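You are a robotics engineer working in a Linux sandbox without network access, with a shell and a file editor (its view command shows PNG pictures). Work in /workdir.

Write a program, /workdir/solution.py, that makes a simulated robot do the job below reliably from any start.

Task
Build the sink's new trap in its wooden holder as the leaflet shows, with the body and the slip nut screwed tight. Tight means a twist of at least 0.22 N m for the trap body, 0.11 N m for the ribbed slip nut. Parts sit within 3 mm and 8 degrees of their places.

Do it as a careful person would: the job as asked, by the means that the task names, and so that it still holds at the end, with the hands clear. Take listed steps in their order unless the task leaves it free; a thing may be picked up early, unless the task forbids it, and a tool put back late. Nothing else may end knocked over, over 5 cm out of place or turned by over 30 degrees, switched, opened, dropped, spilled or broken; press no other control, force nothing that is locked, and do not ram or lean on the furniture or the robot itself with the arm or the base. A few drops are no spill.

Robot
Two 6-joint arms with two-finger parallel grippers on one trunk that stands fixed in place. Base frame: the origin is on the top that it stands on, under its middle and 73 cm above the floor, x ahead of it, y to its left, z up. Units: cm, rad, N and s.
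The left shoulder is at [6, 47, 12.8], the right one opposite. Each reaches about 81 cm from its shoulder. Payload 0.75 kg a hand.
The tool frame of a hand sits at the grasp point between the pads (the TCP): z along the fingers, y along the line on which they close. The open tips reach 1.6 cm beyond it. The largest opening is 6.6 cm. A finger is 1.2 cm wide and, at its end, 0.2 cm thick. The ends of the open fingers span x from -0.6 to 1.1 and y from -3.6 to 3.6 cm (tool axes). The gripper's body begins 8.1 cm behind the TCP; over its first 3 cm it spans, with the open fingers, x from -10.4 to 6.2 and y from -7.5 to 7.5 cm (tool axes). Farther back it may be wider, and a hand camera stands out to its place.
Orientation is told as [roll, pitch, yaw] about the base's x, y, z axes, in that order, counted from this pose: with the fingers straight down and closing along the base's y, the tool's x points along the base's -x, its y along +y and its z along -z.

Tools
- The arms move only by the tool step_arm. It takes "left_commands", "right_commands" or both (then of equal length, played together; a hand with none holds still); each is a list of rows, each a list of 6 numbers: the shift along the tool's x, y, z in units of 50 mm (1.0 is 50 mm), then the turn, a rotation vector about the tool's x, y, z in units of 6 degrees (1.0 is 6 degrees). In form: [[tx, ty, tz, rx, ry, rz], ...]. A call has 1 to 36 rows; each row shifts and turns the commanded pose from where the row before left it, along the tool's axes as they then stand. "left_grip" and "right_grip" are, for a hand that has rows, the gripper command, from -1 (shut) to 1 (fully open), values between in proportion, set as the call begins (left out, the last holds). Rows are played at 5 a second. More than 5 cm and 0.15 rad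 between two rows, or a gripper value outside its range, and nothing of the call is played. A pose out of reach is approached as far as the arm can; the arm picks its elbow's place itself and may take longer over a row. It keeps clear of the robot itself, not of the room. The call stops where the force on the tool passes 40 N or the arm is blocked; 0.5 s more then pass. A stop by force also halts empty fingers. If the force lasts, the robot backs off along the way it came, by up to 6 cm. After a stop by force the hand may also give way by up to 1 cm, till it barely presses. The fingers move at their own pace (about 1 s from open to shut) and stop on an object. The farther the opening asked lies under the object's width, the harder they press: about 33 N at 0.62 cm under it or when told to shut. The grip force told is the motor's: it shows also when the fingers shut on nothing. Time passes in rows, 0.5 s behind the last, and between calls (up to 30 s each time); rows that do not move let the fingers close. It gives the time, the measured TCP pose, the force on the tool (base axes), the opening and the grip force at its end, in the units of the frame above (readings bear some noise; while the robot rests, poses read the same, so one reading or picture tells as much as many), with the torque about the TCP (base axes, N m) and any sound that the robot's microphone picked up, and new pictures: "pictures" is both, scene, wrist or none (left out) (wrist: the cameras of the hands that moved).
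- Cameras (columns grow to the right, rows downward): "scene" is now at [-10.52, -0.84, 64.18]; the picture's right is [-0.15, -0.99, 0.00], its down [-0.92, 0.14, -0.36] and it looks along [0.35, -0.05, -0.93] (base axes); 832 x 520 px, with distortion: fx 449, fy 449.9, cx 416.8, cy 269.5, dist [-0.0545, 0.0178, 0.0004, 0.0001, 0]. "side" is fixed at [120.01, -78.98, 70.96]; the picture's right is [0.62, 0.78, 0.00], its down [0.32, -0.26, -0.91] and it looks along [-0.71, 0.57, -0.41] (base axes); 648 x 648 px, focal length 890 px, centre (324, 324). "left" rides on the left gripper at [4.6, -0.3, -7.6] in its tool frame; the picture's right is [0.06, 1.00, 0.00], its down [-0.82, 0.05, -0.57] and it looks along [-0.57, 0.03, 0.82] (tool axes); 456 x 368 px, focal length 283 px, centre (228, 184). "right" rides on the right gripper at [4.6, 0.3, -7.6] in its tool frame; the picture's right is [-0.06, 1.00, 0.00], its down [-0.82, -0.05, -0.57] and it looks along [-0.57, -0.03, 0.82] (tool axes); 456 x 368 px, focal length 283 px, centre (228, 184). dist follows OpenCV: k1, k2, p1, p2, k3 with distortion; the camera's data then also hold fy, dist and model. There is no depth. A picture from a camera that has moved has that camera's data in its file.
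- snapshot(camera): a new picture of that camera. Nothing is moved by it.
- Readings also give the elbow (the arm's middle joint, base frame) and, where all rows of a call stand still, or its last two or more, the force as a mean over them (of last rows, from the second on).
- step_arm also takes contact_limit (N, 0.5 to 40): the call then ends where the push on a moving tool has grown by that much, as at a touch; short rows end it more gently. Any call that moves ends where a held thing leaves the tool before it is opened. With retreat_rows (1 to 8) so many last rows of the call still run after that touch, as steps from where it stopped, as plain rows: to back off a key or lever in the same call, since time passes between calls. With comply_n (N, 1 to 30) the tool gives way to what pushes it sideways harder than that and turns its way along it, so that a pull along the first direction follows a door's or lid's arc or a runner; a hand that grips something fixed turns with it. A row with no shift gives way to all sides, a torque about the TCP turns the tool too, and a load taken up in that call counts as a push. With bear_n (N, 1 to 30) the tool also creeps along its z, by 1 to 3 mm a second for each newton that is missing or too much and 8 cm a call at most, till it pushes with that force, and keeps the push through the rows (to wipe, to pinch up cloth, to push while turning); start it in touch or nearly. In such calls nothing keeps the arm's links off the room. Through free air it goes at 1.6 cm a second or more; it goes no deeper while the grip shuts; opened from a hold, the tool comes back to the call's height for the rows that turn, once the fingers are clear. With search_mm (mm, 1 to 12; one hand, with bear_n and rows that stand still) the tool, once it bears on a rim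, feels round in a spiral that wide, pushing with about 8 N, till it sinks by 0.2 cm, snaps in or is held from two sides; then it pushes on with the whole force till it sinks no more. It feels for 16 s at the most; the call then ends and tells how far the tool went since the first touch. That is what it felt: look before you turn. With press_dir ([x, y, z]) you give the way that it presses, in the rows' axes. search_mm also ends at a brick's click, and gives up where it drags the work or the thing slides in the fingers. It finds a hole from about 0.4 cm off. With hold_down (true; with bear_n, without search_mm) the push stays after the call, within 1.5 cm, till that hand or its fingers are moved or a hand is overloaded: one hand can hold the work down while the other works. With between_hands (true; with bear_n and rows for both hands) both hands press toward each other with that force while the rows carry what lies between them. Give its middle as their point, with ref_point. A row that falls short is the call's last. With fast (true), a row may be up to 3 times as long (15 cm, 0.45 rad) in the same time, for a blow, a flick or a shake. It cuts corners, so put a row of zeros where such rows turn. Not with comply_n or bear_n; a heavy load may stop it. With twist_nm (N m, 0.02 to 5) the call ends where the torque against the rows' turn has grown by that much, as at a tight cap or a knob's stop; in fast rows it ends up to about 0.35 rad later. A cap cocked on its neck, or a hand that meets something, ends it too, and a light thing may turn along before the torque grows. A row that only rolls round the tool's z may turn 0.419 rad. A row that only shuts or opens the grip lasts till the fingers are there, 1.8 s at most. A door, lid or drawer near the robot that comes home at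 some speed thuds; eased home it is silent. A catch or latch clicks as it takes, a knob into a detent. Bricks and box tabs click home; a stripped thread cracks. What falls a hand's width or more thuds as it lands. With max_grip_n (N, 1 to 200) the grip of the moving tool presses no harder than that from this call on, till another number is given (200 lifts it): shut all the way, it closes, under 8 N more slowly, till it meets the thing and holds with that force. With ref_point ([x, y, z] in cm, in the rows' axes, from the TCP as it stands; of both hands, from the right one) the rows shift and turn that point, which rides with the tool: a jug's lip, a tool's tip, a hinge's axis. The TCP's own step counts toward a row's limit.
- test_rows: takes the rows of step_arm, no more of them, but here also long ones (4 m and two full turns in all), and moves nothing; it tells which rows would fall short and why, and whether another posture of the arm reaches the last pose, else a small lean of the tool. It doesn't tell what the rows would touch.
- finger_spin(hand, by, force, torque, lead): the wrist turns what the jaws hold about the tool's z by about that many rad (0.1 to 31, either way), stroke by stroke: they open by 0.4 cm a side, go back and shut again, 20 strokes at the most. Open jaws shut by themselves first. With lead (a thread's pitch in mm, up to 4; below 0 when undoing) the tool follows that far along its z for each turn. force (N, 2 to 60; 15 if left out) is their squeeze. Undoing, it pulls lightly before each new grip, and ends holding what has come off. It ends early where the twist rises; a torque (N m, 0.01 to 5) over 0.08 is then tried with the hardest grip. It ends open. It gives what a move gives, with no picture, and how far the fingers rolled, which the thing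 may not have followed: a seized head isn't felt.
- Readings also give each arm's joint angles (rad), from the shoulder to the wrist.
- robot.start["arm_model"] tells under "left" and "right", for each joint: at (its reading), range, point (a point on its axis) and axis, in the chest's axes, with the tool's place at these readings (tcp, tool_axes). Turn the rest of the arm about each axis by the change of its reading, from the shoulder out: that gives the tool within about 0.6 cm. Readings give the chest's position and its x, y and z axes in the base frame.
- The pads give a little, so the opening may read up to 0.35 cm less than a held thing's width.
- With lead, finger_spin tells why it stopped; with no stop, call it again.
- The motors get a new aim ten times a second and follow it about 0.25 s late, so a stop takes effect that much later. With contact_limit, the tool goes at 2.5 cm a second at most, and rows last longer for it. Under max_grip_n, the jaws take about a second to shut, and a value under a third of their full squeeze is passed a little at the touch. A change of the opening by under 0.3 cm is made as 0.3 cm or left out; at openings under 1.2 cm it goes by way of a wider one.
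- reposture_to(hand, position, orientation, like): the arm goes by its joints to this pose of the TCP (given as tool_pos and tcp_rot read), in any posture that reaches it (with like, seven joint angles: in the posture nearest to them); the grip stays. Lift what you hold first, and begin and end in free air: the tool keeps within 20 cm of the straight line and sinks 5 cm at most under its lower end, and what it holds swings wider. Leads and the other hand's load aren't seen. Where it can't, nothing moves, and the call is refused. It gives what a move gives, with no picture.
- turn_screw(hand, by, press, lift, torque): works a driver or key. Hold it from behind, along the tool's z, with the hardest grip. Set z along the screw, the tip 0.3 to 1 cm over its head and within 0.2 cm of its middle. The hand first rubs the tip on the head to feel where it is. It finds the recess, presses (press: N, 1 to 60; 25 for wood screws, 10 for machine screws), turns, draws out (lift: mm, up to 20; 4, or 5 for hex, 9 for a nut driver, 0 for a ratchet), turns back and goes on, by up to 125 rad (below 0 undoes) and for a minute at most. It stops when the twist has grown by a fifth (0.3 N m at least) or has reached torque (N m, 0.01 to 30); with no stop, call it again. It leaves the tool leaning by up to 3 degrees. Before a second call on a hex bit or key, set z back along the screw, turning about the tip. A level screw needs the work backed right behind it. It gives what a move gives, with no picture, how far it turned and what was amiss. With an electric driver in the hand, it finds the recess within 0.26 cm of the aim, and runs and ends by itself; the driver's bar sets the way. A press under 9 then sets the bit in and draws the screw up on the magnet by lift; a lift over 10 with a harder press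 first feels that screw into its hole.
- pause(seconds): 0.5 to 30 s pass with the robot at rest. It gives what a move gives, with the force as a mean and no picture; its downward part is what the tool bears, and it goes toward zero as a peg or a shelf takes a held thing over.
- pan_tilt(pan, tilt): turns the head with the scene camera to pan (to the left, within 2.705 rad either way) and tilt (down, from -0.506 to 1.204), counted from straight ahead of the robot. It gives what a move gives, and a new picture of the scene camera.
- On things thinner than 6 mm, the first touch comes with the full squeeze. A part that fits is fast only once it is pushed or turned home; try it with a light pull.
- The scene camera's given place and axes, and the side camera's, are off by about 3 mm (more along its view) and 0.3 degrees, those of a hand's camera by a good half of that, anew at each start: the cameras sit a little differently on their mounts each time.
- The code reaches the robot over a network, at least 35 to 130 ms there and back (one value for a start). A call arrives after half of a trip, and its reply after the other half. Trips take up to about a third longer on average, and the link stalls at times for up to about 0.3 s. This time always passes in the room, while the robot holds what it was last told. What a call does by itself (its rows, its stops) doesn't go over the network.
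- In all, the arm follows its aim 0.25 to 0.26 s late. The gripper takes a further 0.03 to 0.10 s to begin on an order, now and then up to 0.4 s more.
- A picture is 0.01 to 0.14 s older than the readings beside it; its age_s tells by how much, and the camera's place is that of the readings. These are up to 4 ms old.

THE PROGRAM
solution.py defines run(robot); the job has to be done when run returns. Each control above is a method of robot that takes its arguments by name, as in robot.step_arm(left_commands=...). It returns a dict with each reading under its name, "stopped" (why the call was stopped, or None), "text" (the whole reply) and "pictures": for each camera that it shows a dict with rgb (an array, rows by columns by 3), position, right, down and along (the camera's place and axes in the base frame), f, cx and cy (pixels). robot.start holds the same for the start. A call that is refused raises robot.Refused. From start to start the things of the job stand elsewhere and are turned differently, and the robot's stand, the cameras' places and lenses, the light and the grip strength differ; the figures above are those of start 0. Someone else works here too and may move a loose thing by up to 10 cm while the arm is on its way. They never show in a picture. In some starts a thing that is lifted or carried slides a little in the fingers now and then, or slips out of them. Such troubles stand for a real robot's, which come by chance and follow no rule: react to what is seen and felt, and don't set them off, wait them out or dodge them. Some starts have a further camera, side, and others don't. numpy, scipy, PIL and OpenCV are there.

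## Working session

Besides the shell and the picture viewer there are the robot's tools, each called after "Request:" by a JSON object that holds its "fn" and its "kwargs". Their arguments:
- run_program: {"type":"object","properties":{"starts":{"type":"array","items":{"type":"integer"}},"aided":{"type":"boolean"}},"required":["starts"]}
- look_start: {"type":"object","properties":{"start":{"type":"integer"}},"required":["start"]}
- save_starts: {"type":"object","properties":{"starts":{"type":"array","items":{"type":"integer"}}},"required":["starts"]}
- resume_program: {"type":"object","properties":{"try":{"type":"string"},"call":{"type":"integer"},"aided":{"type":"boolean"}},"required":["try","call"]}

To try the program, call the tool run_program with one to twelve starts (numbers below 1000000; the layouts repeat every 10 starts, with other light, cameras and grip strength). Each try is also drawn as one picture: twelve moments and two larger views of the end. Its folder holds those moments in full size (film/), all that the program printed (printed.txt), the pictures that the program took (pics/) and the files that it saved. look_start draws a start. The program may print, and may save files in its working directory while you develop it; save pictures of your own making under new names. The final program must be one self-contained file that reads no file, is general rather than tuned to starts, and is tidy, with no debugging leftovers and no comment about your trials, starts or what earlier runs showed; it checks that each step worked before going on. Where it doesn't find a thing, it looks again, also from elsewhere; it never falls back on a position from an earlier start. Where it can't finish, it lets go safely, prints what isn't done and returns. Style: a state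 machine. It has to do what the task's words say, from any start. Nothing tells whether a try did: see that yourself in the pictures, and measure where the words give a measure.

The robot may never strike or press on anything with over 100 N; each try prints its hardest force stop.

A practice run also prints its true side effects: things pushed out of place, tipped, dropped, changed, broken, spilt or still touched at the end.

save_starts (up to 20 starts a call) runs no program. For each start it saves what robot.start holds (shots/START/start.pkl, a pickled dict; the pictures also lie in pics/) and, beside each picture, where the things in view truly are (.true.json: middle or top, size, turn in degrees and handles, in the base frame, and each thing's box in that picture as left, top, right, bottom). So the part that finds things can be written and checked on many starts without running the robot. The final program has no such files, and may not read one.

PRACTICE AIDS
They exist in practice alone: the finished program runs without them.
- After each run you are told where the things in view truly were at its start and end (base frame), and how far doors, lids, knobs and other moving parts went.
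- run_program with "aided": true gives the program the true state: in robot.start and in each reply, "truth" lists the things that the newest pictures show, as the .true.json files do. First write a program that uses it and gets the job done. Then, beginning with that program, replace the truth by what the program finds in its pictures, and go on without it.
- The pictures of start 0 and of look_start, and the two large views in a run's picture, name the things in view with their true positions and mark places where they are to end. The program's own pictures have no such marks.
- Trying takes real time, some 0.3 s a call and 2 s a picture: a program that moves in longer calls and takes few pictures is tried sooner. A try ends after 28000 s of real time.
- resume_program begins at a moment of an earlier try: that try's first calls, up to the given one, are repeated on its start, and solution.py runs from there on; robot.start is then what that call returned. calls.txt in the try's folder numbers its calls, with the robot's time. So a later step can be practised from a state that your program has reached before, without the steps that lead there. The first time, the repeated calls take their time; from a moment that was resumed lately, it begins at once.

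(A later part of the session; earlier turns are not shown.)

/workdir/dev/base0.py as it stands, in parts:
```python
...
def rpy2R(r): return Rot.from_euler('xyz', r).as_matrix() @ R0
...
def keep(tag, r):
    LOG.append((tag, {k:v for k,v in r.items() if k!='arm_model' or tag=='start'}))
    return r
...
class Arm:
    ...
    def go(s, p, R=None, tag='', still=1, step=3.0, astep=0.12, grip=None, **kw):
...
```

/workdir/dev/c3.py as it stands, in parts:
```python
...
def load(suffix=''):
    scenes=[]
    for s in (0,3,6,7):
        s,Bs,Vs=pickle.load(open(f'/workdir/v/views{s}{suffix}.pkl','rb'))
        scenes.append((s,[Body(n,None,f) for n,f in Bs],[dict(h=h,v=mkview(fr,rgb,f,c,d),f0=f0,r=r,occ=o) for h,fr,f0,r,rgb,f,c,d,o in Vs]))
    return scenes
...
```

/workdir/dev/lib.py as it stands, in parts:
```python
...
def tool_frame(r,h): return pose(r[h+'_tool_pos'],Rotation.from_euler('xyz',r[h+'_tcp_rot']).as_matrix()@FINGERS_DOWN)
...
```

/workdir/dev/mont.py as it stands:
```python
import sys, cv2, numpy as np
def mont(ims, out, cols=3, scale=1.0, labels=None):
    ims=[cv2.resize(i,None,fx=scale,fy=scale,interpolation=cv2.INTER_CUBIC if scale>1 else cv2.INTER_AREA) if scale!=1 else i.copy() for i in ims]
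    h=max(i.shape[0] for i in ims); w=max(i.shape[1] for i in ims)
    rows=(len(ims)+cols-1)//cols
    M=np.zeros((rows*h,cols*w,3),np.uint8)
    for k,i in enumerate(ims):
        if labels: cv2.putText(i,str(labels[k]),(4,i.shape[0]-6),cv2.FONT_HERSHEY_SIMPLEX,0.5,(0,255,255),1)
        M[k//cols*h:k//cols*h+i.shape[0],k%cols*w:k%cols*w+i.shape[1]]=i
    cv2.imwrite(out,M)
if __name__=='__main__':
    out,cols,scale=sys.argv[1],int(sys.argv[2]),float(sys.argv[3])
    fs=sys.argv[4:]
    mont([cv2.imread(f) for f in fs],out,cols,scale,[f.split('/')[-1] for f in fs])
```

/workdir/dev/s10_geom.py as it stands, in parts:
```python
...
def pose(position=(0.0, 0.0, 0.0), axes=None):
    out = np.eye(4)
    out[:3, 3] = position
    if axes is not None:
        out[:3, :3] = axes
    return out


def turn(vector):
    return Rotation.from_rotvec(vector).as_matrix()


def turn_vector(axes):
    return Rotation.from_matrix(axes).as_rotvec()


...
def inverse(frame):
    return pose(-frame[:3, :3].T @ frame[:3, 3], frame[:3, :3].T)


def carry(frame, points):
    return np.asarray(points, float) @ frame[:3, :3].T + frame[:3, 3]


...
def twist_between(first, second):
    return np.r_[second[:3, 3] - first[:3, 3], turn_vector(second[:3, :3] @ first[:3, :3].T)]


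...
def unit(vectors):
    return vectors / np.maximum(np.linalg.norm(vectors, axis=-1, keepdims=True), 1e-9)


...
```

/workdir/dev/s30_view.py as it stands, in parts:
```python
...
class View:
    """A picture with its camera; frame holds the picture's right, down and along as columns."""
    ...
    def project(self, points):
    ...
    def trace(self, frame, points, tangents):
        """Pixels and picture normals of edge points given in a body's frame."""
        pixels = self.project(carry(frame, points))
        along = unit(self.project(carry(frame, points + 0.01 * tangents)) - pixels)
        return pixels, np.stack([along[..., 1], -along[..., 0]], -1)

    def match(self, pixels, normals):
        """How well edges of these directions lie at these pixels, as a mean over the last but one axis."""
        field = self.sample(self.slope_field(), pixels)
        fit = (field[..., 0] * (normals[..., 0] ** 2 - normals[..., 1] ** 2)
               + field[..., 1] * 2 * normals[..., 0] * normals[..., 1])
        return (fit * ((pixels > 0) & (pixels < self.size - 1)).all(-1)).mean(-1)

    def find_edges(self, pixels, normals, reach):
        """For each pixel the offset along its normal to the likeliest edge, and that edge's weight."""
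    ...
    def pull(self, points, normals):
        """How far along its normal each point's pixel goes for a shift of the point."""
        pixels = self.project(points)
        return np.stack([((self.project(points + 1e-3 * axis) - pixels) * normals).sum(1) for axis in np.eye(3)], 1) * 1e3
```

```bash
cd /workdir/dev && cat > c5.py <<'EOF'
from c3 import *
np.set_printoptions(suppress=True,linewidth=200,precision=3)
scenes=load('b')
def chain(model,q):
    T=np.eye(4); ax=[];pt=[]
    for i in (0,1,3,4,5,6):
        a=unit(np.array(model['axis'][i],float)); p=np.array(model['point'][i])+[0,0,12.8]
        ax.append(T[:3,:3]@a); pt.append(carry(T,p))
        R=turn(a*(q[i]-model['at'][i])); T=T@pose(p-R@p,R)
    return np.array(ax),np.array(pt),T@pose(np.array(model['tcp'])+[0,0,12.8],np.array(model['tool_axes']).T)
if __name__=='__main__':
  for s,Bs,Vs in scenes:
    L=pickle.load(open(f'/workdir/runs/005_start{s}/log.pkl','rb')); AM=L[0][1]['arm_model']
    for h in ('left','right'):
        E=[];Js=[];Cs=[];X=[];mounts=[];fk=[]
        for d in Vs:
            if d['h']!=h: continue
            r=d['r']; C=r['C']*0.3**2
            T=tool_frame(r,h); M=inverse(T)@d['f0']; mounts.append(np.r_[M[:3,3],turn_vector(M[:3,:3])])
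            if np.sqrt(np.diag(C))[3:].max()>0.004: continue
            q=r[h+'_joint angles']; ax,pt,F=chain(AM[h],q); fk.append(twist_between(F,T))
            e=twist_between(d['f0'],d['v'].frame); c=d['f0'][:3,3]
            J=np.hstack([np.cross(ax,c-pt),ax]).T
            R=T[:3,:3]; Jm=np.block([[R,np.zeros((3,3))],[np.zeros((3,3)),R]])
            E.append(e); Js.append((J,Jm,c)); Cs.append(C); X.append((q,r['cmd'],T,r[h+'_wrist_force'],r[h+'_ft_torque']))
        E=np.array(E); sc=np.array([10]*3+[57.3]*3)
        print(s,h,len(E),'mean mm/deg',E.mean(0)*sc,'sd',E.std(0)*sc); 
        if s==0: print('   mount',np.mean(mounts,0),np.std(mounts,0),'fk',np.mean(fk,0),np.std(fk,0))
        for name,build,pr in [('joint+mount',lambda J,Jm,c:np.hstack([J,Jm]),[.05]*6+[.2]*3+[.004]*3)]:
            A=[build(*j) for j in Js]; W=[np.linalg.inv(C+np.diag([.1]*3+[.004]*3)**2) for C in Cs]
            x=np.linalg.solve(sum(a.T@w@a for a,w in zip(A,W))+np.diag(1/np.array(pr)**2),sum(a.T@w@e for a,w,e in zip(A,W,E)))
            res=np.array([e-a@x for a,e in zip(A,E)])
            print('   ',name,'q deg',x[:6]*57.3,'mount',x[6:12]*sc,'res',res.std(0)*sc)
            dq=np.array([np.linalg.solve(j[0],r) for j,r in zip(Js,res)])*57.3
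            print('    res as joints',dq.std(0))
            if s==3:
                for k in range(len(dq)): print('       ',dq[k],np.array(X[k][0])[[0,1,3,4,5,6]], (Js[k][0].T@np.r_[np.array(X[k][3])/100,X[k][4]]).round(2))
EOF
python3 c5.py
```

```text
0 left 18 mean mm/deg [ 3.255  3.395  1.9    0.991  1.928 -2.523] sd [1.726 2.295 1.253 0.562 0.297 0.268]
   mount [ 4.752 -0.214 -7.52  -0.491 -0.461  1.459] [0.049 0.06  0.017 0.001 0.001 0.001] fk [-0.012 -0.007 -0.008  0.001 -0.    -0.   ] [0.024 0.019 0.032 0.001 0.001 0.001]
    joint+mount q deg [-1.165  0.406 -0.73   1.655  1.89  -3.849] mount [ 1.264 -1.867  0.566 -0.176 -0.067  0.044] res [1.12  2.102 0.78  0.562 0.263 0.115]
    res as joints [0.16  0.686 0.703 0.109 0.633 0.211]
0 right 22 mean mm/deg [-4.185  2.258 -1.657  0.397  0.697 -3.085] sd [0.972 1.613 0.525 0.141 0.147 0.132]
   mount [ 4.698  0.258 -7.712 -0.47  -0.499  1.574] [0.013 0.027 0.019 0.001 0.001 0.001] fk [-0.002  0.    -0.012 -0.    -0.    -0.   ] [0.026 0.022 0.027 0.001 0.001 0.001]
    joint+mount q deg [-0.077 -0.012  0.281  0.861 -0.547  2.827] mount [-0.826  1.157  0.039  0.027  0.167  0.005] res [0.555 0.478 0.425 0.116 0.102 0.075]
    res as joints [0.121 0.126 0.18  0.122 0.168 0.204]
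3 left 18 mean mm/deg [-3.225  2.876  4.985 -1.031  1.708  3.986] sd [1.621 1.324 1.583 0.22  0.24  0.228]
    joint+mount q deg [-0.395 -0.508 -0.044  1.784  0.285  3.231] mount [ 3.102  1.947 -1.533  0.289 -0.167 -0.043] res [1.042 0.652 0.522 0.167 0.232 0.07 ]
    res as joints [0.253 0.263 0.39  0.227 0.288 0.322]
        [ 0.128 -0.296  0.471 -0.167 -0.423  0.124] [ 1.398  0.26   1.344 -0.01   1.55   0.731] [-0.4   0.24  1.48 -0.26  0.58 -0.27]
        [-0.075 -0.078  0.112  0.094 -0.096 -0.124] [ 1.302  0.269  1.559 -0.01   1.309  1.127] [ 0.11 -0.53 -0.62  0.1  -0.04 -0.02]
        [-0.246  0.014  0.192  0.208 -0.219 -0.325] [ 1.084 -0.147  2.019 -0.007  1.271 -0.967] [ 0.09  0.15 -1.48 -0.12 -0.71 -0.18]
        [-0.156  0.688 -1.375  0.151  0.916  0.079] [ 1.285  0.646  0.735 -0.009  1.772  0.531] [-0.09  0.64  1.82 -0.14  1.1  -0.33]
        [ 0.121 -0.126  0.198 -0.214 -0.145  0.129] [ 1.276  0.517  1.112 -0.009  1.538  0.794] [-0.28  0.64 -1.47  0.02 -1.09  0.3 ]
        [-0.634  0.36  -0.384  0.526  0.341 -0.795] [ 1.187 -0.155  1.997 -0.009  1.306  0.744] [-0.19  0.44 -1.25  0.08 -0.6   0.23]
        [-0.149 -0.002 -0.117  0.194  0.189 -0.331] [ 1.278 -0.253  2.173 -0.01   1.222 -0.824] [-0.01  0.38 -1.28 -0.15 -0.56 -0.16]
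        [-0.416  0.089 -0.087  0.299  0.008 -0.414] [ 1.243 -0.141  1.833 -0.01   1.456 -0.864] [ 0.19 -0.32  1.3   0.3   0.55  0.32]
        [ 0.306  0.095 -0.134 -0.283  0.142  0.458] [ 1.302  0.084  1.857 -0.009  1.208  0.286] [ 0.13  0.14  1.54 -0.03  0.46 -0.02]
        [-0.003 -0.028  0.078 -0.057 -0.034  0.074] [ 1.21   0.15   1.602 -0.009  1.391 -0.14 ] [ 0.03 -0.13  1.4   0.03  0.61  0.1 ]
        [-0.347  0.141 -0.226  0.204  0.281 -0.47 ] [ 1.072 -0.368  2.176 -0.009  1.325 -1.134] [ 0.24  0.38 -0.89 -0.01 -0.56 -0.13]
        [ 0.295  0.215 -0.313 -0.241  0.217  0.371] [ 1.391  0.     1.677 -0.012  1.471  0.382] [-0.02 -0.1   1.25 -0.09  0.5  -0.16]
        [ 0.171 -0.158  0.269 -0.255 -0.188  0.181] [ 1.312  0.482  1.157 -0.014  1.515 -0.347] [ 0.33 -0.14  1.5   0.17  0.89  0.23]
        [ 0.212 -0.001  0.008 -0.127 -0.033  0.218] [ 1.312 -0.063  1.96  -0.014  1.251 -0.29 ] [ 0.25  0.45 -1.02  0.02 -0.56 -0.13]
        [-0.01  -0.076  0.112 -0.059 -0.063  0.052] [ 1.26   0.264  1.262 -0.01   1.621  0.428] [ 0.28 -0.19  1.44  0.01  0.73 -0.21]
        [-0.004  0.045  0.131  0.012 -0.157 -0.016] [ 1.091 -0.087  1.981 -0.009  1.251 -0.714] [-0.17  0.32 -1.18 -0.16 -0.62 -0.11]
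        [-0.26  -0.649  0.338  0.237 -0.218 -0.408] [ 1.222 -0.44   2.363 -0.01   1.213  1.162] [-0.19 -0.21 -1.7   0.08 -0.54  0.12]
        [ 0.191  0.     0.024 -0.241  0.002  0.162] [ 1.37   0.415  1.243 -0.01   1.494  0.159] [ 0.07 -0.4   1.36  0.02  0.83 -0.01]
3 right 19 mean mm/deg [ 2.682 -3.777  0.657 -0.512  1.005 -0.117] sd [0.632 0.579 0.976 0.205 0.093 0.104]
    joint+mount q deg [-0.583 -0.275  0.142  0.628  0.788 -0.549] mount [ 0.413 -0.977  0.876 -0.239  0.094  0.008] res [0.89  0.477 0.841 0.127 0.095 0.028]
    res as joints [0.184 0.118 0.2   0.109 0.255 0.202]
        [-0.132 -0.304  0.391  0.087 -0.326 -0.167] [ 1.199 -0.234  1.895 -0.009  1.475 -0.974] [0.05 0.25 1.1  0.2  0.31 0.17]
        [-0.585  0.033  0.105  0.31  -0.23  -0.629] [ 1.295 -0.293  2.087 -0.01   1.34   0.522] [-0.01  0.54 -0.74 -0.02 -0.58  0.03]
        [-0.084  0.059 -0.02   0.142 -0.067 -0.09 ] [ 1.375 -0.047  1.915 -0.012  1.276 -0.401] [-0.15 -0.4   1.05  0.    0.66  0.1 ]
        [ 0.117  0.055 -0.077 -0.061  0.098  0.131] [ 1.37   0.496  1.15  -0.009  1.497 -0.019] [ 0.08 -0.17  1.35 -0.01  0.79 -0.09]
        [-0.239 -0.224 -0.311 -0.008  0.698 -0.195] [ 1.157 -0.185  2.033 -0.009  1.292 -0.853] [ 0.28  0.3  -1.39 -0.01 -0.56 -0.1 ]
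        [ 0.035  0.041 -0.106  0.031  0.172  0.008] [ 1.395  0.469  1.084 -0.01   1.59  -0.007] [-0.43 -0.08  1.34 -0.18  0.75 -0.13]
        [-0.092 -0.001 -0.001  0.017 -0.114 -0.105] [ 1.084 -0.188  2.009 -0.009  1.321 -0.93 ] [ 0.42  0.38 -1.06  0.07 -0.48 -0.08]
        [ 0.01   0.095 -0.188  0.007  0.169 -0.024] [ 1.372  0.183  1.518 -0.009  1.442  0.   ] [ 0.04 -0.18  1.09  0.01  0.51 -0.08]
        [-0.296  0.1    0.008  0.217 -0.2   -0.417] [ 1.288 -0.122  2.051 -0.012  1.21  -0.75 ] [-0.08  0.06 -0.86 -0.14 -0.43 -0.06]
        [-0.118  0.043 -0.11   0.065  0.082 -0.144] [ 1.361 -0.126  1.847 -0.01   1.426 -0.182] [-0.07  0.18  1.13 -0.09  0.21 -0.06]
        [ 0.228 -0.181  0.392 -0.231 -0.176  0.22 ] [ 1.356  0.63   0.73  -0.012  1.785 -0.007] [ 0.24 -0.01  1.34  0.    1.05 -0.1 ]
        [ 0.114  0.133 -0.11  -0.028  0.061  0.146] [ 1.356  0.569  1.04  -0.01   1.552  0.061] [ 0.14  0.9  -1.19  0.01 -1.09 -0.01]
        [-0.141 -0.171  0.314  0.039 -0.37  -0.151] [ 1.18   0.077  1.646 -0.007  1.424  0.972] [ 0.04  0.28 -1.15  0.13 -0.56  0.16]
        [ 0.074  0.007  0.028 -0.016 -0.015  0.088] [ 1.435  0.36   1.239 -0.01   1.546  0.012] [0.18 0.14 1.34 0.03 0.57 0.08]
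        [-0.103 -0.045  0.136  0.094 -0.249 -0.153] [ 1.162 -0.094  2.033 -0.009  1.196 -1.066] [0.09 0.02 1.13 0.29 0.42 0.25]
        [ 0.102  0.049 -0.044 -0.056  0.129  0.1  ] [ 1.326  0.62   0.675 -0.012  1.85  -0.01 ] [ 0.33  0.32  1.29  0.07  0.84 -0.07]
        [ 0.05   0.018 -0.07   0.003  0.101  0.038] [ 1.349  0.412  1.073 -0.009  1.672 -0.093] [ 0.03  0.39 -1.21  0.   -0.79  0.08]
        [-0.217 -0.023  0.186  0.053 -0.223 -0.213] [ 1.33  -0.049  1.759 -0.014  1.435  1.183] [-0.13  0.52 -0.77  0.1  -0.47  0.15]
        [-0.223  0.086 -0.338  0.048  0.376 -0.276] [ 1.33  -0.147  1.763 -0.01   1.525  0.094] [-0.17  0.01  1.21 -0.09  0.31 -0.05]
6 left 20 mean mm/deg [ 0.939  2.523  4.706 -1.081 -0.317 -4.742] sd [1.606 1.389 0.761 0.114 0.301 0.086]
    joint+mount q deg [ 0.194 -0.595  0.381  0.064 -1.025 -4.523] mount [ 1.206  0.055 -3.952 -0.103  0.053  0.026] res [0.874 0.48  0.451 0.106 0.193 0.092]
    res as joints [0.217 0.185 0.201 0.169 0.172 0.282]
6 right 22 mean mm/deg [ 8.972 -4.161 -2.219 -3.858 -0.863  0.388] sd [0.796 0.727 1.446 0.177 0.486 0.285]
    joint+mount q deg [-0.49   1.076 -1.203 -2.238  3.604 -0.638] mount [-0.473 -1.427  3.52  -0.272 -0.049  0.005] res [1.572 1.049 0.942 0.082 0.093 0.039]
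    res as joints [0.294 0.219 0.286 0.102 0.222 0.328]
7 left 19 mean mm/deg [ 2.12  -2.053 -4.905  1.91  -2.137 -1.379] sd [2.172 1.405 2.483 0.332 0.453 0.239]
    joint+mount q deg [ 0.639  0.584  0.555 -2.643 -0.128 -0.27 ] mount [-3.425 -0.954 -0.837 -0.002  0.207  0.011] res [1.692 1.345 1.704 0.366 0.421 0.16 ]
    res as joints [0.372 0.276 0.447 0.472 0.543 0.527]
7 right 20 mean mm/deg [ 5.685 -0.816 -4.535 -1.193 -0.783  0.993] sd [1.479 2.083 0.627 0.389 0.218 0.122]
    joint+mount q deg [-0.228  0.27  -0.049 -1.034  0.724 -1.076] mount [-2.525 -1.22   3.599  0.092 -0.093  0.006] res [0.903 1.416 0.991 0.378 0.225 0.09 ]
    res as joints [0.315 0.332 0.467 0.311 0.465 0.362]
```

```bash
cd /workdir/dev && cat > c6.py <<'EOF'
from lib import *
np.set_printoptions(suppress=True,linewidth=200,precision=3)
ims=[]
for h in ('left','right'):
  for s in range(10):
    r=pickle.load(open(f'/workdir/shots/{s}/start.pkl','rb')); v=View(r['pictures'][h]); M=inverse(tool_frame(r,h))@v.frame
    g=v.smooth.mean(2); m=(g<50).astype(np.uint8)
    out=[]
    for x0,x1,sg in ((60,200,1),(260,400,-1)):
        ys,xs=np.nonzero(m[90:200,x0:x1]); 
        if len(xs)==0: continue
        k=np.argmax(sg*xs*0.6-ys); k2=np.argmax(sg*xs); out+=[(int(xs[k]+x0),int(ys[k]+90)),(int(xs[k2]+x0),int(ys[k2]+90))]
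    w=r[h+'_width']/2
    print(h,s,M[:3,3],turn_vector(M[:3,:3]),r[h+'_width'],out,v.project(carry(tool_frame(r,h),[(0.6,-w,1.6),(0.6,w,1.6)])).round(1).ravel())
    if h=='left' and s in (0,6): ims.append(np.clip(v.rgb[80:,:,::-1]*2.5,0,255).astype(np.uint8))
mont(ims,'../v/a.png',2,1.5)
EOF
python3 c6.py
```

```text
left 0 [ 4.62  -0.118 -7.527] [-0.491 -0.461  1.46 ] 6.6 [(137, 117), (140, 135), (329, 129), (323, 149)] [127.1 121.4 318.1 131.9]
left 1 [ 4.68  -0.194 -7.56 ] [-0.49  -0.462  1.459] 6.6 [(138, 117), (141, 135), (260, 99), (260, 99)] [130.3 122.6 320.  133.2]
left 2 [ 4.544 -0.345 -7.524] [-0.49  -0.462  1.46 ] 6.6 [(125, 118), (129, 140), (323, 129), (316, 153)] [133.9 119.6 325.5 130.2]
left 3 [ 4.502 -0.376 -7.569] [-0.488 -0.461  1.459] 6.59 [(129, 121), (133, 144), (319, 131), (314, 151)] [135.4 118.6 326.2 129.5]
left 4 [ 4.637 -0.151 -7.513] [-0.49  -0.461  1.461] 6.6 [(124, 113), (129, 138), (324, 125), (318, 147)] [128.2 122.2 319.2 132.5]
left 5 [ 4.785 -0.319 -7.52 ] [-0.489 -0.461  1.459] 6.6 [(130, 115), (191, 197), (303, 121), (299, 134)] [134.1 126.4 323.  137. ]
left 6 [ 4.722 -0.408 -7.528] [-0.493 -0.463  1.459] 6.6 [(133, 117), (136, 136), (319, 127), (313, 149)] [135.9 123.8 325.4 134.4]
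left 7 [ 4.714 -0.322 -7.541] [-0.489 -0.461  1.46 ] 6.6 [(130, 113), (134, 134), (331, 125), (324, 148)] [133.9 124.5 323.3 135. ]
left 8 [ 4.772 -0.262 -7.541] [-0.489 -0.462  1.459] 6.61 [(123, 116), (128, 140), (330, 90), (308, 150)] [132.5 125.7 321.6 136.3]
left 9 [ 4.684 -0.345 -7.552] [-0.491 -0.463  1.459] 6.6 [(134, 115), (138, 138), (327, 127), (321, 148)] [134.6 122.8 324.2 133.5]
right 0 [ 4.666  0.201 -7.73 ] [-0.47  -0.498  1.574] 6.6 [(126, 128), (133, 151), (322, 116), (318, 139)] [135.9 130.7 323.1 120.3]
right 1 [ 4.6    0.244 -7.68 ] [-0.468 -0.498  1.574] 6.6 [(132, 125), (139, 149), (322, 90), (316, 167)] [134.4 130.  323.  119.5]
right 2 [ 4.666  0.307 -7.695] [-0.468 -0.498  1.576] 6.6 [(131, 120), (138, 142), (327, 109), (323, 133)] [133.3 131.7 320.8 121. ]
right 3 [ 4.676  0.298 -7.721] [-0.466 -0.499  1.574] 6.59 [(128, 130), (135, 152), (326, 119), (322, 140)] [134.3 131.7 321.1 121.4]
right 4 [ 4.633  0.23  -7.709] [-0.47  -0.498  1.576] 6.6 [(130, 131), (137, 153), (313, 91), (284, 192)] [134.8 130.4 322.6 119.5]
right 5 [ 4.606  0.298 -7.723] [-0.468 -0.498  1.573] 6.6 [(135, 123), (141, 145), (297, 94), (260, 169)] [133.1 129.5 320.9 119.2]
right 6 [ 4.627  0.303 -7.683] [-0.471 -0.499  1.574] 6.6 [(129, 127), (136, 151), (327, 115), (322, 141)] [132.4 130.  320.7 119.4]
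right 7 [ 4.611  0.294 -7.682] [-0.468 -0.495  1.575] 6.6 [(129, 123), (135, 145), (333, 111), (329, 133)] [132.5 130.9 320.8 120.3]
right 8 [ 4.596  0.294 -7.685] [-0.468 -0.499  1.575] 6.61 [(129, 126), (136, 147), (320, 114), (317, 134)] [133.  129.7 321.8 119. ]
right 9 [ 4.62   0.34  -7.662] [-0.469 -0.499  1.573] 6.6 [(133, 127), (139, 149), (324, 116), (321, 133)] [131.6 130.3 320.2 120. ]
```

View /workdir/v/a.png

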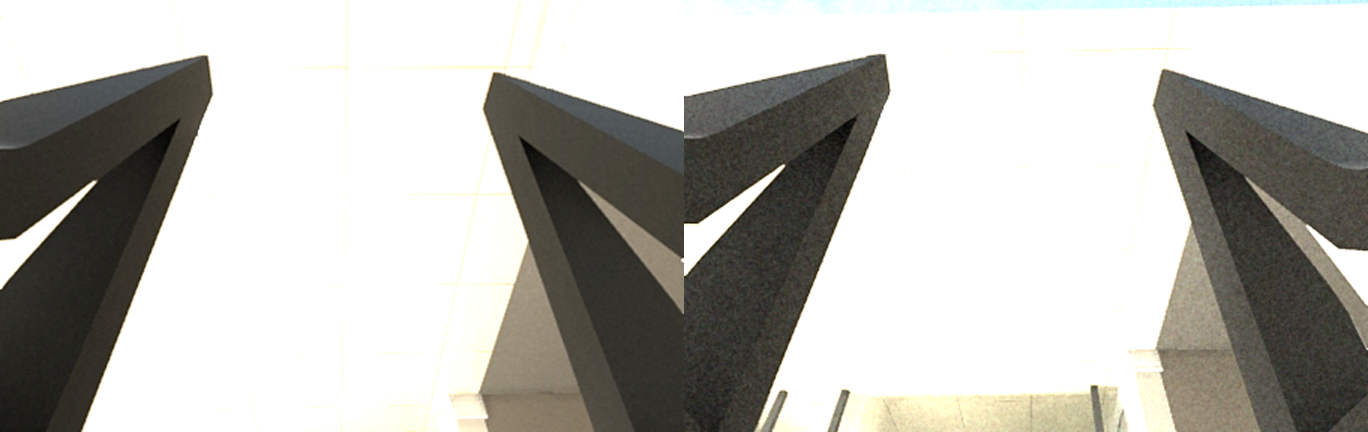

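Request:
{"fn": "save_starts", "kwargs": {"starts": [10,11,12,13,14,15,16,17,18,19,20,21,22,23,24,25,26,27,28,29]}}

```text
shots/10: start.pkl, pics/000_scene.true.json, pics/000_right.true.json, pics/000_left.true.json, pics/000_side.true.json
shots/11: start.pkl, pics/000_scene.true.json, pics/000_right.true.json, pics/000_left.true.json
shots/12: start.pkl, pics/000_scene.true.json, pics/000_right.true.json, pics/000_left.true.json, pics/000_side.true.json
shots/13: start.pkl, pics/000_scene.true.json, pics/000_right.true.json, pics/000_left.true.json, pics/000_side.true.json
shots/14: start.pkl, pics/000_scene.true.json, pics/000_right.true.json, pics/000_left.true.json, pics/000_side.true.json
shots/15: start.pkl, pics/000_scene.true.json, pics/000_right.true.json, pics/000_left.true.json, pics/000_side.true.json
shots/16: start.pkl, pics/000_scene.true.json, pics/000_right.true.json, pics/000_left.true.json, pics/000_side.true.json
shots/17: start.pkl, pics/000_scene.true.json, pics/000_right.true.json, pics/000_left.true.json, pics/000_side.true.json
shots/18: start.pkl, pics/000_scene.true.json, pics/000_right.true.json, pics/000_left.true.json, pics/000_side.true.json
shots/19: start.pkl, pics/000_scene.true.json, pics/000_right.true.json, pics/000_left.true.json, pics/000_side.true.json
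shots/20: start.pkl, pics/000_scene.true.json, pics/000_right.true.json, pics/000_left.true.json, pics/000_side.true.json
shots/21: start.pkl, pics/000_scene.true.json, pics/000_right.true.json, pics/000_left.true.json, pics/000_side.true.json
shots/22: start.pkl, pics/000_scene.true.json, pics/000_right.true.json, pics/000_left.true.json, pics/000_side.true.json
shots/23: start.pkl, pics/000_scene.true.json, pics/000_right.true.json, pics/000_left.true.json, pics/000_side.true.json
shots/24: start.pkl, pics/000_scene.true.json, pics/000_right.true.json, pics/000_left.true.json, pics/000_side.true.json
shots/25: start.pkl, pics/000_scene.true.json, pics/000_right.true.json, pics/000_left.true.json, pics/000_side.true.json
shots/26: start.pkl, pics/000_scene.true.json, pics/000_right.true.json, pics/000_left.true.json, pics/000_side.true.json
shots/27: start.pkl, pics/000_scene.true.json, pics/000_right.true.json, pics/000_left.true.json, pics/000_side.true.json
shots/28: start.pkl, pics/000_scene.true.json, pics/000_right.true.json, pics/000_left.true.json, pics/000_side.true.json
shots/29: start.pkl, pics/000_scene.true.json, pics/000_right.true.json, pics/000_left.true.json, pics/000_side.true.json
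```

Request:
{"fn": "save_starts", "kwargs": {"starts": [30,31,32,33,34,35,36,37,38,39,40,41,42,43,44,45,46,47,48,49]}}

```text
shots/30: start.pkl, pics/000_scene.true.json, pics/000_right.true.json, pics/000_left.true.json, pics/000_side.true.json
shots/31: start.pkl, pics/000_scene.true.json, pics/000_right.true.json, pics/000_left.true.json, pics/000_side.true.json
shots/32: start.pkl, pics/000_scene.true.json, pics/000_right.true.json, pics/000_left.true.json, pics/000_side.true.json
shots/33: start.pkl, pics/000_scene.true.json, pics/000_right.true.json, pics/000_left.true.json, pics/000_side.true.json
shots/34: start.pkl, pics/000_scene.true.json, pics/000_right.true.json, pics/000_left.true.json, pics/000_side.true.json
shots/35: start.pkl, pics/000_scene.true.json, pics/000_right.true.json, pics/000_left.true.json, pics/000_side.true.json
shots/36: start.pkl, pics/000_scene.true.json, pics/000_right.true.json, pics/000_left.true.json, pics/000_side.true.json
shots/37: start.pkl, pics/000_scene.true.json, pics/000_right.true.json, pics/000_left.true.json, pics/000_side.true.json
shots/38: start.pkl, pics/000_scene.true.json, pics/000_right.true.json, pics/000_left.true.json, pics/000_side.true.json
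shots/39: start.pkl, pics/000_scene.true.json, pics/000_right.true.json, pics/000_left.true.json, pics/000_side.true.json
shots/40: start.pkl, pics/000_scene.true.json, pics/000_right.true.json, pics/000_left.true.json, pics/000_side.true.json
shots/41: start.pkl, pics/000_scene.true.json, pics/000_right.true.json, pics/000_left.true.json, pics/000_side.true.json
shots/42: start.pkl, pics/000_scene.true.json, pics/000_right.true.json, pics/000_left.true.json, pics/000_side.true.json
shots/43: start.pkl, pics/000_scene.true.json, pics/000_right.true.json, pics/000_left.true.json, pics/000_side.true.json
shots/44: start.pkl, pics/000_scene.true.json, pics/000_right.true.json, pics/000_left.true.json, pics/000_side.true.json
shots/45: start.pkl, pics/000_scene.true.json, pics/000_right.true.json, pics/000_left.true.json, pics/000_side.true.json
shots/46: start.pkl, pics/000_scene.true.json, pics/000_right.true.json, pics/000_left.true.json, pics/000_side.true.json
shots/47: start.pkl, pics/000_scene.true.json, pics/000_right.true.json, pics/000_left.true.json, pics/000_side.true.json
shots/48: start.pkl, pics/000_scene.true.json, pics/000_right.true.json, pics/000_left.true.json, pics/000_side.true.json
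shots/49: start.pkl, pics/000_scene.true.json, pics/000_right.true.json, pics/000_left.true.json, pics/000_side.true.json
```

```bash
cd /workdir/dev && cat > c7.py <<'EOF'
from lib import *
from scipy.optimize import least_squares
np.set_printoptions(suppress=True,linewidth=200,precision=3)
def lines(p,w):
    a,b,b2,g,t,t2=p; out=[]
    for s in(-1,1):
        y=w/2+g
        out+=[[(a-0.1,s*y,1.6),(b+0.1,s*y,1.6)],[(b,s*y,1.6),(b2,s*y,-1.5)],[(a,s*(y+t),1.6),(a+(b-b2)*2.6/3.1,s*(y+t2),-1.0)]]
    P=[];T=[]
    for (u,v),n in zip(np.array(out),[8,20,16]*2):
        P.append(u+(v-u)*((np.arange(n)+.5)/n)[:,None]); T.append(np.tile(unit(v-u),(n,1)))
    return np.vstack(P),np.vstack(T)
D=[];Ms={'left':[],'right':[]}
for s in range(50):
    r=pickle.load(open(f'/workdir/shots/{s}/start.pkl','rb'))
    for h in Ms:
        v=View(r['pictures'][h]); M=inverse(tool_frame(r,h))@v.frame; Ms[h].append(M); D.append([h,v,r[h+'_width']])
NOM={h:pose(np.mean([m[:3,3] for m in Ms[h]],0),Rotation.from_matrix([m[:3,:3] for m in Ms[h]]).mean().as_matrix()) for h in Ms}
for h in Ms: print(h,NOM[h][:3,3],turn_vector(NOM[h][:3,:3]),np.std([m[:3,3] for m in Ms[h]],0),np.std([turn_vector(m[:3,:3]@NOM[h][:3,:3].T) for m in Ms[h]],0))
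p=np.array([0.9,-0.25,-1.2,0.03,0.15,1.2])
for d,k in zip(D,range(100)):
    h,v,w=d; v.frame=NOM[h].copy(); d.append(Ms[h][k//2][:3,3]-NOM[h][:3,3])
for it,reach in enumerate((0,6,4,3,2,1.5,1.5)):
    A=np.zeros((6,6));bb=np.zeros(6);loc=[]
    for h,v,w,_ in D:
        P,T=lines(p,w)
        if it==0:
            g=np.arange(-.5,.51,.05); G=np.array([(x,y,z) for x in g for y in g for z in g[::2]])
            px,n=v.trace(np.eye(4),P,T); sc=v.match(v.project(P[None]-G[:,None]),n); v.frame[:3,3]+=G[np.argmax(sc)]; continue
        px,n=v.trace(np.eye(4),P,T); o,wt=v.find_edges(px,n,reach); G=v.pull(P,n); wt=wt/(1+(o/(0.4*reach))**2)**2
        Jp=np.stack([((lines(p+1e-4*e,w)[0]-P)*G).sum(1)/1e-4 for e in np.eye(6)],1); Jc=-G
        x0=NOM[h][:3,3]-v.eye; pri=np.eye(3)*0.3**2/0.15**2
        Hc=Jc.T@(Jc*wt[:,None])+pri; gc=Jc.T@(wt*o)+pri@x0; B=Jp.T@(Jc*wt[:,None])
        A+=Jp.T@(Jp*wt[:,None])-B@np.linalg.solve(Hc,B.T); bb+=Jp.T@(wt*o)-B@np.linalg.solve(Hc,gc); loc.append((Hc,gc,B,np.mean((wt>0.1)&(abs(o)<0.7))))
    if it==0: continue
    dp=np.linalg.solve(A+np.eye(6)*1e-2,bb); p+=dp
    for (h,v,w,_),(Hc,gc,B,q) in zip(D,loc): v.frame[:3,3]+=np.linalg.solve(Hc,gc-B.T@dp)
    print(p,np.percentile([l[3] for l in loc],[0,10,50]))
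for h in Ms:
    e=np.array([d[1].eye-NOM[h][:3,3] for d in D if d[0]==h]); g=np.array([d[3] for d in D if d[0]==h]); print(h,e.mean(0),e.std(0),np.abs(e).max(0),[np.corrcoef(e[:,i],g[:,i])[0,1].round(2) for i in range(3)])
    print(e[[0,3,6,7]])
print(np.sqrt(np.diag(np.linalg.inv(loc[0][0])))*0.3)
EOF
python3 c7.py
```

```text
left [ 4.649 -0.289 -7.536] [-0.49  -0.462  1.459] [0.091 0.095 0.022] [0.001 0.001 0.001]
right [ 4.645  0.279 -7.698] [-0.469 -0.498  1.575] [0.043 0.041 0.018] [0.001 0.001 0.001]
[ 1.168 -0.211 -0.938  0.042 -0.919  1.321] [0.114 0.159 0.222]
[ 1.317 -0.273 -0.848  0.037 -2.036  1.089] [0.148 0.227 0.318]
[ 1.382 -0.282 -0.821  0.034 -2.517  0.799] [0.205 0.33  0.5  ]
[ 1.405 -0.281 -0.812  0.032 -2.69   0.655] [0.205 0.351 0.545]
[ 1.434 -0.279 -0.807  0.031 -2.895  0.454] [0.216 0.341 0.551]
[ 1.457 -0.277 -0.804  0.03  -3.066  0.281] [0.307 0.341 0.557]
left [ 0.06   0.008 -0.036] [0.205 0.12  0.261] [0.539 0.3   0.54 ] [np.float64(0.02), np.float64(0.04), np.float64(0.09)]
[[ 0.103 -0.171  0.341]
 [ 0.423  0.228 -0.125]
 [ 0.208  0.055  0.13 ]
 [-0.284 -0.075  0.158]]
right [-0.06  -0.052  0.06 ] [0.198 0.118 0.216] [0.446 0.325 0.584] [np.float64(0.14), np.float64(0.07), np.float64(-0.04)]
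[[-0.078  0.11   0.071]
 [-0.056  0.     0.174]
 [ 0.349 -0.325 -0.428]
 [-0.356 -0.136  0.387]]
[0.003 0.002 0.012]
```

```bash
cd /workdir/dev && python3 - <<'EOF'
s=open('c7.py').read()
s=s.replace("p=np.array([0.9,-0.25,-1.2,0.03,0.15,1.2])","""p=np.array([0.9,-0.25,-0.8,0.03,0.15,1.2])
v=D[0][1]; v.frame=NOM['left'].copy()
def res(x):
    q=np.r_[x[0],x[1],x[2],x[3],0.15,x[4]]; v.frame=NOM['left'].copy(); v.frame[:3,3]+=x[5:8]; P,T=lines(q,6.6); px=v.project(P); out=[]
    for (i,j),(a,b) in zip([(0,8),(8,28),(28,44),(44,52),(52,72),(72,88)],[((137,117),(141,141)),((141,141),(53,367)),((137,117),(0,152)),((330,128),(323,151)),((323,151),(403,367)),((330,128),(456,170))]):
        a,b=np.array(a,float),np.array(b,float); d=unit(b-a); out+=list((px[[i,j-1]]-a)@[d[1],-d[0]])
    return np.r_[out,x[5:8]*3,(x[3]-0.03)*30]
x=least_squares(res,[0.9,-0.25,-0.8,0.03,1.2,0,0,0]).x; print(x,res(x)); p=np.r_[x[:4],0.15,x[4]]""")
s=s.replace("A+np.eye(6)*1e-2","A+np.diag([1e-2]*4+[1e9,1e-2])")
open('c7.py','w').write(s)
EOF
python3 c7.py
```

```text
left [ 4.649 -0.289 -7.536] [-0.49  -0.462  1.459] [0.091 0.095 0.022] [0.001 0.001 0.001]
right [ 4.645  0.279 -7.698] [-0.469 -0.498  1.575] [0.043 0.041 0.018] [0.001 0.001 0.001]
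[ 0.73  -0.151 -0.677  0.028  1.426 -0.    -0.198 -0.073] [ 0.311 -0.278 -0.192  0.304 -0.105 -0.605 -0.072  0.166  0.111  0.052  0.043 -0.75  -0.    -0.593 -0.22  -0.054]
[ 0.856 -0.14  -0.666 -0.007  0.15   1.572] [0.102 0.215 0.364]
[ 0.857 -0.148 -0.675 -0.004  0.15   1.577] [0.693 0.875 0.977]
[ 0.856 -0.149 -0.676 -0.003  0.15   1.577] [0.625 0.908 0.989]
[ 0.856 -0.149 -0.677 -0.003  0.15   1.577] [0.659 0.919 0.989]
[ 0.856 -0.15  -0.677 -0.003  0.15   1.577] [0.727 0.909 0.989]
[ 0.856 -0.15  -0.677 -0.002  0.15   1.577] [0.716 0.897 0.989]
left [ 0.03   0.004 -0.082] [0.147 0.108 0.18 ] [0.332 0.306 0.468] [np.float64(-0.04), np.float64(-0.01), np.float64(-0.02)]
[[ 0.09  -0.179 -0.149]
 [ 0.242  0.119 -0.251]
 [ 0.175  0.058 -0.468]
 [-0.211 -0.074  0.231]]
right [-0.03  -0.055  0.096] [0.164 0.1   0.174] [0.449 0.239 0.455] [np.float64(0.01), np.float64(0.2), np.float64(-0.12)]
[[-0.007  0.108  0.13 ]
 [ 0.024 -0.001  0.262]
 [-0.069 -0.031  0.297]
 [-0.284 -0.137  0.455]]
[0.002 0.002 0.006]
```

```bash
cd /workdir/dev && cat > c8.py <<'EOF'
from c5 import *
def ik(model,T,q):
    q=np.array(q,float)
    for i in range(6):
        ax,pt,F=chain(model,q); J=np.hstack([np.cross(ax,F[:3,3]-pt),ax]).T
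        q[[0,1,3,4,5,6]]+=np.linalg.solve(J,twist_between(F,T))
    return q
import matplotlib; matplotlib.use('Agg'); import matplotlib.pyplot as plt
fig,axs=plt.subplots(2,6,figsize=(18,6))
for s in (0,3,6,7):
    L=pickle.load(open(f'/workdir/runs/005_start{s}/log.pkl','rb')); AM=L[0][1]['arm_model']
    for k,h in enumerate(('left','right')):
        prev=None;X=[];Y=[]
        for tag,r in L:
            if 'cmd' not in r or r['cmd'][0]!=h: continue
            q=np.array(r[h+'_joint angles']); qc=ik(AM[h],pose(r['cmd'][1],r['cmd'][2]),q)
            if prev is not None: X.append(qc-prev); Y.append(qc-q)
            prev=qc
        X=np.array(X)[:,[0,1,3,4,5,6]];Y=np.array(Y)[:,[0,1,3,4,5,6]]
        for j in range(6): axs[k,j].plot(X[:,j].clip(-.4,.4),Y[:,j]*1000,'.')
plt.tight_layout(); plt.savefig('../v/a.png',dpi=75)
EOF
python3 c8.py
```

```text
Traceback (most recent call last):
  File "/workdir/dev/c8.py", line 8, in <module>
    import matplotlib; matplotlib.use('Agg'); import matplotlib.pyplot as plt
    ^^^^^^^^^^^^^^^^^
ModuleNotFoundError: No module named 'matplotlib'
```

```bash
cd /workdir/dev && python3 - <<'EOF'
s=open('c8.py').read()
s=s.replace("import matplotlib; matplotlib.use('Agg'); import matplotlib.pyplot as plt\nfig,axs=plt.subplots(2,6,figsize=(18,6))\n","")
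s=s.replace("        for j in range(6): axs[k,j].plot(X[:,j].clip(-.4,.4),Y[:,j]*1000,'.')\nplt.tight_layout(); plt.savefig('../v/a.png',dpi=75)\n","""        print(s,h,' | '.join('%5.1f(%3.1f) %5.1f(%3.1f)'%tuple(f(Y[m,j]*1000) if m.any() else np.nan for m in (X[:,j]>0.03,X[:,j]<-0.03) for f in (np.mean,np.std)) for j in range(6)), Y[:,3].mean().round(4))
""")
open('c8.py','w').write(s)
EOF
python3 c8.py
```

```text
0 left   3.7(2.7)  -2.2(6.8) |   7.9(4.5)  -2.3(7.3) |   5.6(3.4) -10.9(5.8) |   nan(nan)   nan(nan) |   0.8(6.3)   1.8(3.2) |   4.4(8.7)  -4.4(3.7) 0.0054
0 right   1.8(1.6)  -3.3(8.6) |   9.7(2.9)  -0.9(7.7) |  -0.8(7.4) -14.2(3.5) |   nan(nan)   nan(nan) |   5.9(3.7)   0.6(4.9) |   2.8(2.1)  -7.1(9.0) 0.0059
3 left   0.7(2.7)  -6.5(4.6) |   3.4(5.3)  -6.6(8.6) |   4.1(4.8) -14.0(6.2) |   nan(nan)   nan(nan) |   4.1(2.0)   1.3(6.5) |  -0.3(3.6) -11.1(4.4) 0.0093
3 right   0.7(2.0)  -5.1(6.2) |   9.2(6.4)  -3.0(10.2) |   3.1(3.5)  -8.9(6.2) |   nan(nan)   nan(nan) |  -1.0(3.0)   2.0(3.8) |   1.5(5.3)  -9.7(5.8) 0.0081
6 left   4.7(2.6)  -7.5(2.4) |  -4.6(4.3) -13.9(9.3) |   5.8(5.8)  -7.2(6.7) |   nan(nan)   nan(nan) |  -3.2(5.3)  -3.5(4.1) |   0.4(2.6)  -9.7(5.2) 0.0094
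6 right   2.4(2.6)  -2.3(9.5) |  15.9(2.6)   4.8(7.5) |  -6.8(4.7) -19.9(2.9) |   nan(nan)   nan(nan) |   7.3(3.4)   6.0(2.6) |   3.1(2.3)  -2.8(11.2) 0.003
7 left   0.7(1.7)  -4.3(7.2) |   8.0(3.9)  -0.3(8.8) |  -3.6(8.6) -15.7(6.1) |   nan(nan)   nan(nan) |   9.3(5.2)   4.8(6.6) |   5.4(2.9)  -7.3(6.8) 0.0072
7 right   0.5(2.7)  -6.5(4.7) |   6.8(4.7)  -2.9(7.2) |   5.6(6.6)  -8.3(5.3) |   nan(nan)   nan(nan) |  -0.3(4.6)  -2.7(3.2) |  -0.6(4.0) -11.2(3.5) 0.0102
```

```bash
cd /workdir && cat > dev/t4.py <<'EOF'
def run(robot):
    keep('start', robot.start)
    a=Arm(robot,'right')
    R=rpy2R([0,0,1.3]); p0=np.array([16,-2,16.])
    def show(t,r):
        print('%-8s'%t,'cmd',np.round((a.p-p0)*10,1),'got',np.round((np.array(r['right_tool_pos'])-p0)*10,1),'cam',np.round((np.array(r['right_tcp_rot'])-[0,0,1.3])*1000),r['right_wrist_force'],r['time'],file=_g)
    _g=open('fine.txt','w')
    a.go([20,-20,20],R); show('arrive',a.go(p0,R))
    for i in range(2): show('pause',robot.pause(seconds=2))
    show('still',a.go(a.p,R,still=0))
    for ax in range(3):
        for d in (1,1,1,1,-1,-1,-1,-1,-1,-1,-1,-1,1,1,1,1):
            e=np.zeros(3); e[ax]=d*0.1
            show('xyz'[ax]+str(d),a.go(a.p+e,R,still=0))
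    for tgt in ([0,0,0],[.1,0,0],[.1,.1,0],[0,.1,0],[0,0,0],[0,0,.1]):
        rows=[]; cur=a.p
        for k,amp in enumerate((0.6,-0.5,0.4,-0.3,0.2,-0.1,0)):
            nx=p0+tgt+amp*np.array([1,0.5,1]); rows.append([float(x) for x in R.T@(nx-cur)/5]+[0,0,0]); cur=nx
        a.p=cur; show('dither',robot.step_arm(right_commands=rows))
    print(robot.test_rows(right_commands=a.rows([16,25,16],R,step=100,astep=10))['text'],file=_g)
    r=robot.test_rows(right_commands=a.rows([4,-5,8],R,step=100,astep=10));print({k:v for k,v in r.items()},file=_g)
    _g.close()
EOF
cat dev/base0.py dev/t4.py > solution.py
```

```text
(no output)
```

Request:
{"fn": "run_program", "kwargs": {"starts": [7]}}

```text
start 7: the program ran to its end; ended at 62 s after 61 calls; force stops 0; side effects: none; picture: runs/008_start7/film.png
truly, at the start (base frame, cm): trap cup middle [24.9, -27.8, 3.0], turned -67.0 degrees; black seal middle [15.0, -29.1, 1.4], turned 81.0 degrees; inlet pipe middle [16.8, -19.4, 3.8], turned -154.0 degrees; red washer middle [27.6, -0.7, 0.4], turned 39.0 degrees; steel waste fitting middle [24.5, 18.7, 2.0], turned 140.0 degrees; trap body middle [1.1, -12.8, 3.4], turned 167.0 degrees; ribbed slip nut middle [5.7, 27.2, 1.2], turned 89.0 degrees; seal rest middle [15.0, -29.1, 0.6], turned 81.0 degrees
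truly, at the end (base frame, cm): trap cup middle [24.9, -27.8, 3.0], turned -67.0 degrees; black seal middle [15.0, -29.1, 1.4], turned 81.0 degrees; inlet pipe middle [16.8, -19.4, 3.8], turned -154.0 degrees; red washer middle [27.6, -0.7, 0.4], turned 39.0 degrees; steel waste fitting middle [24.5, 18.7, 2.0], turned 140.0 degrees; trap body middle [1.1, -12.8, 3.4], turned 167.0 degrees; ribbed slip nut middle [5.7, 27.2, 1.2], turned 89.0 degrees; seal rest middle [15.0, -29.1, 0.6], turned 81.0 degrees; trap leaflet middle [-17.7, 3.1, 13.3], turned 95.0 degrees
```

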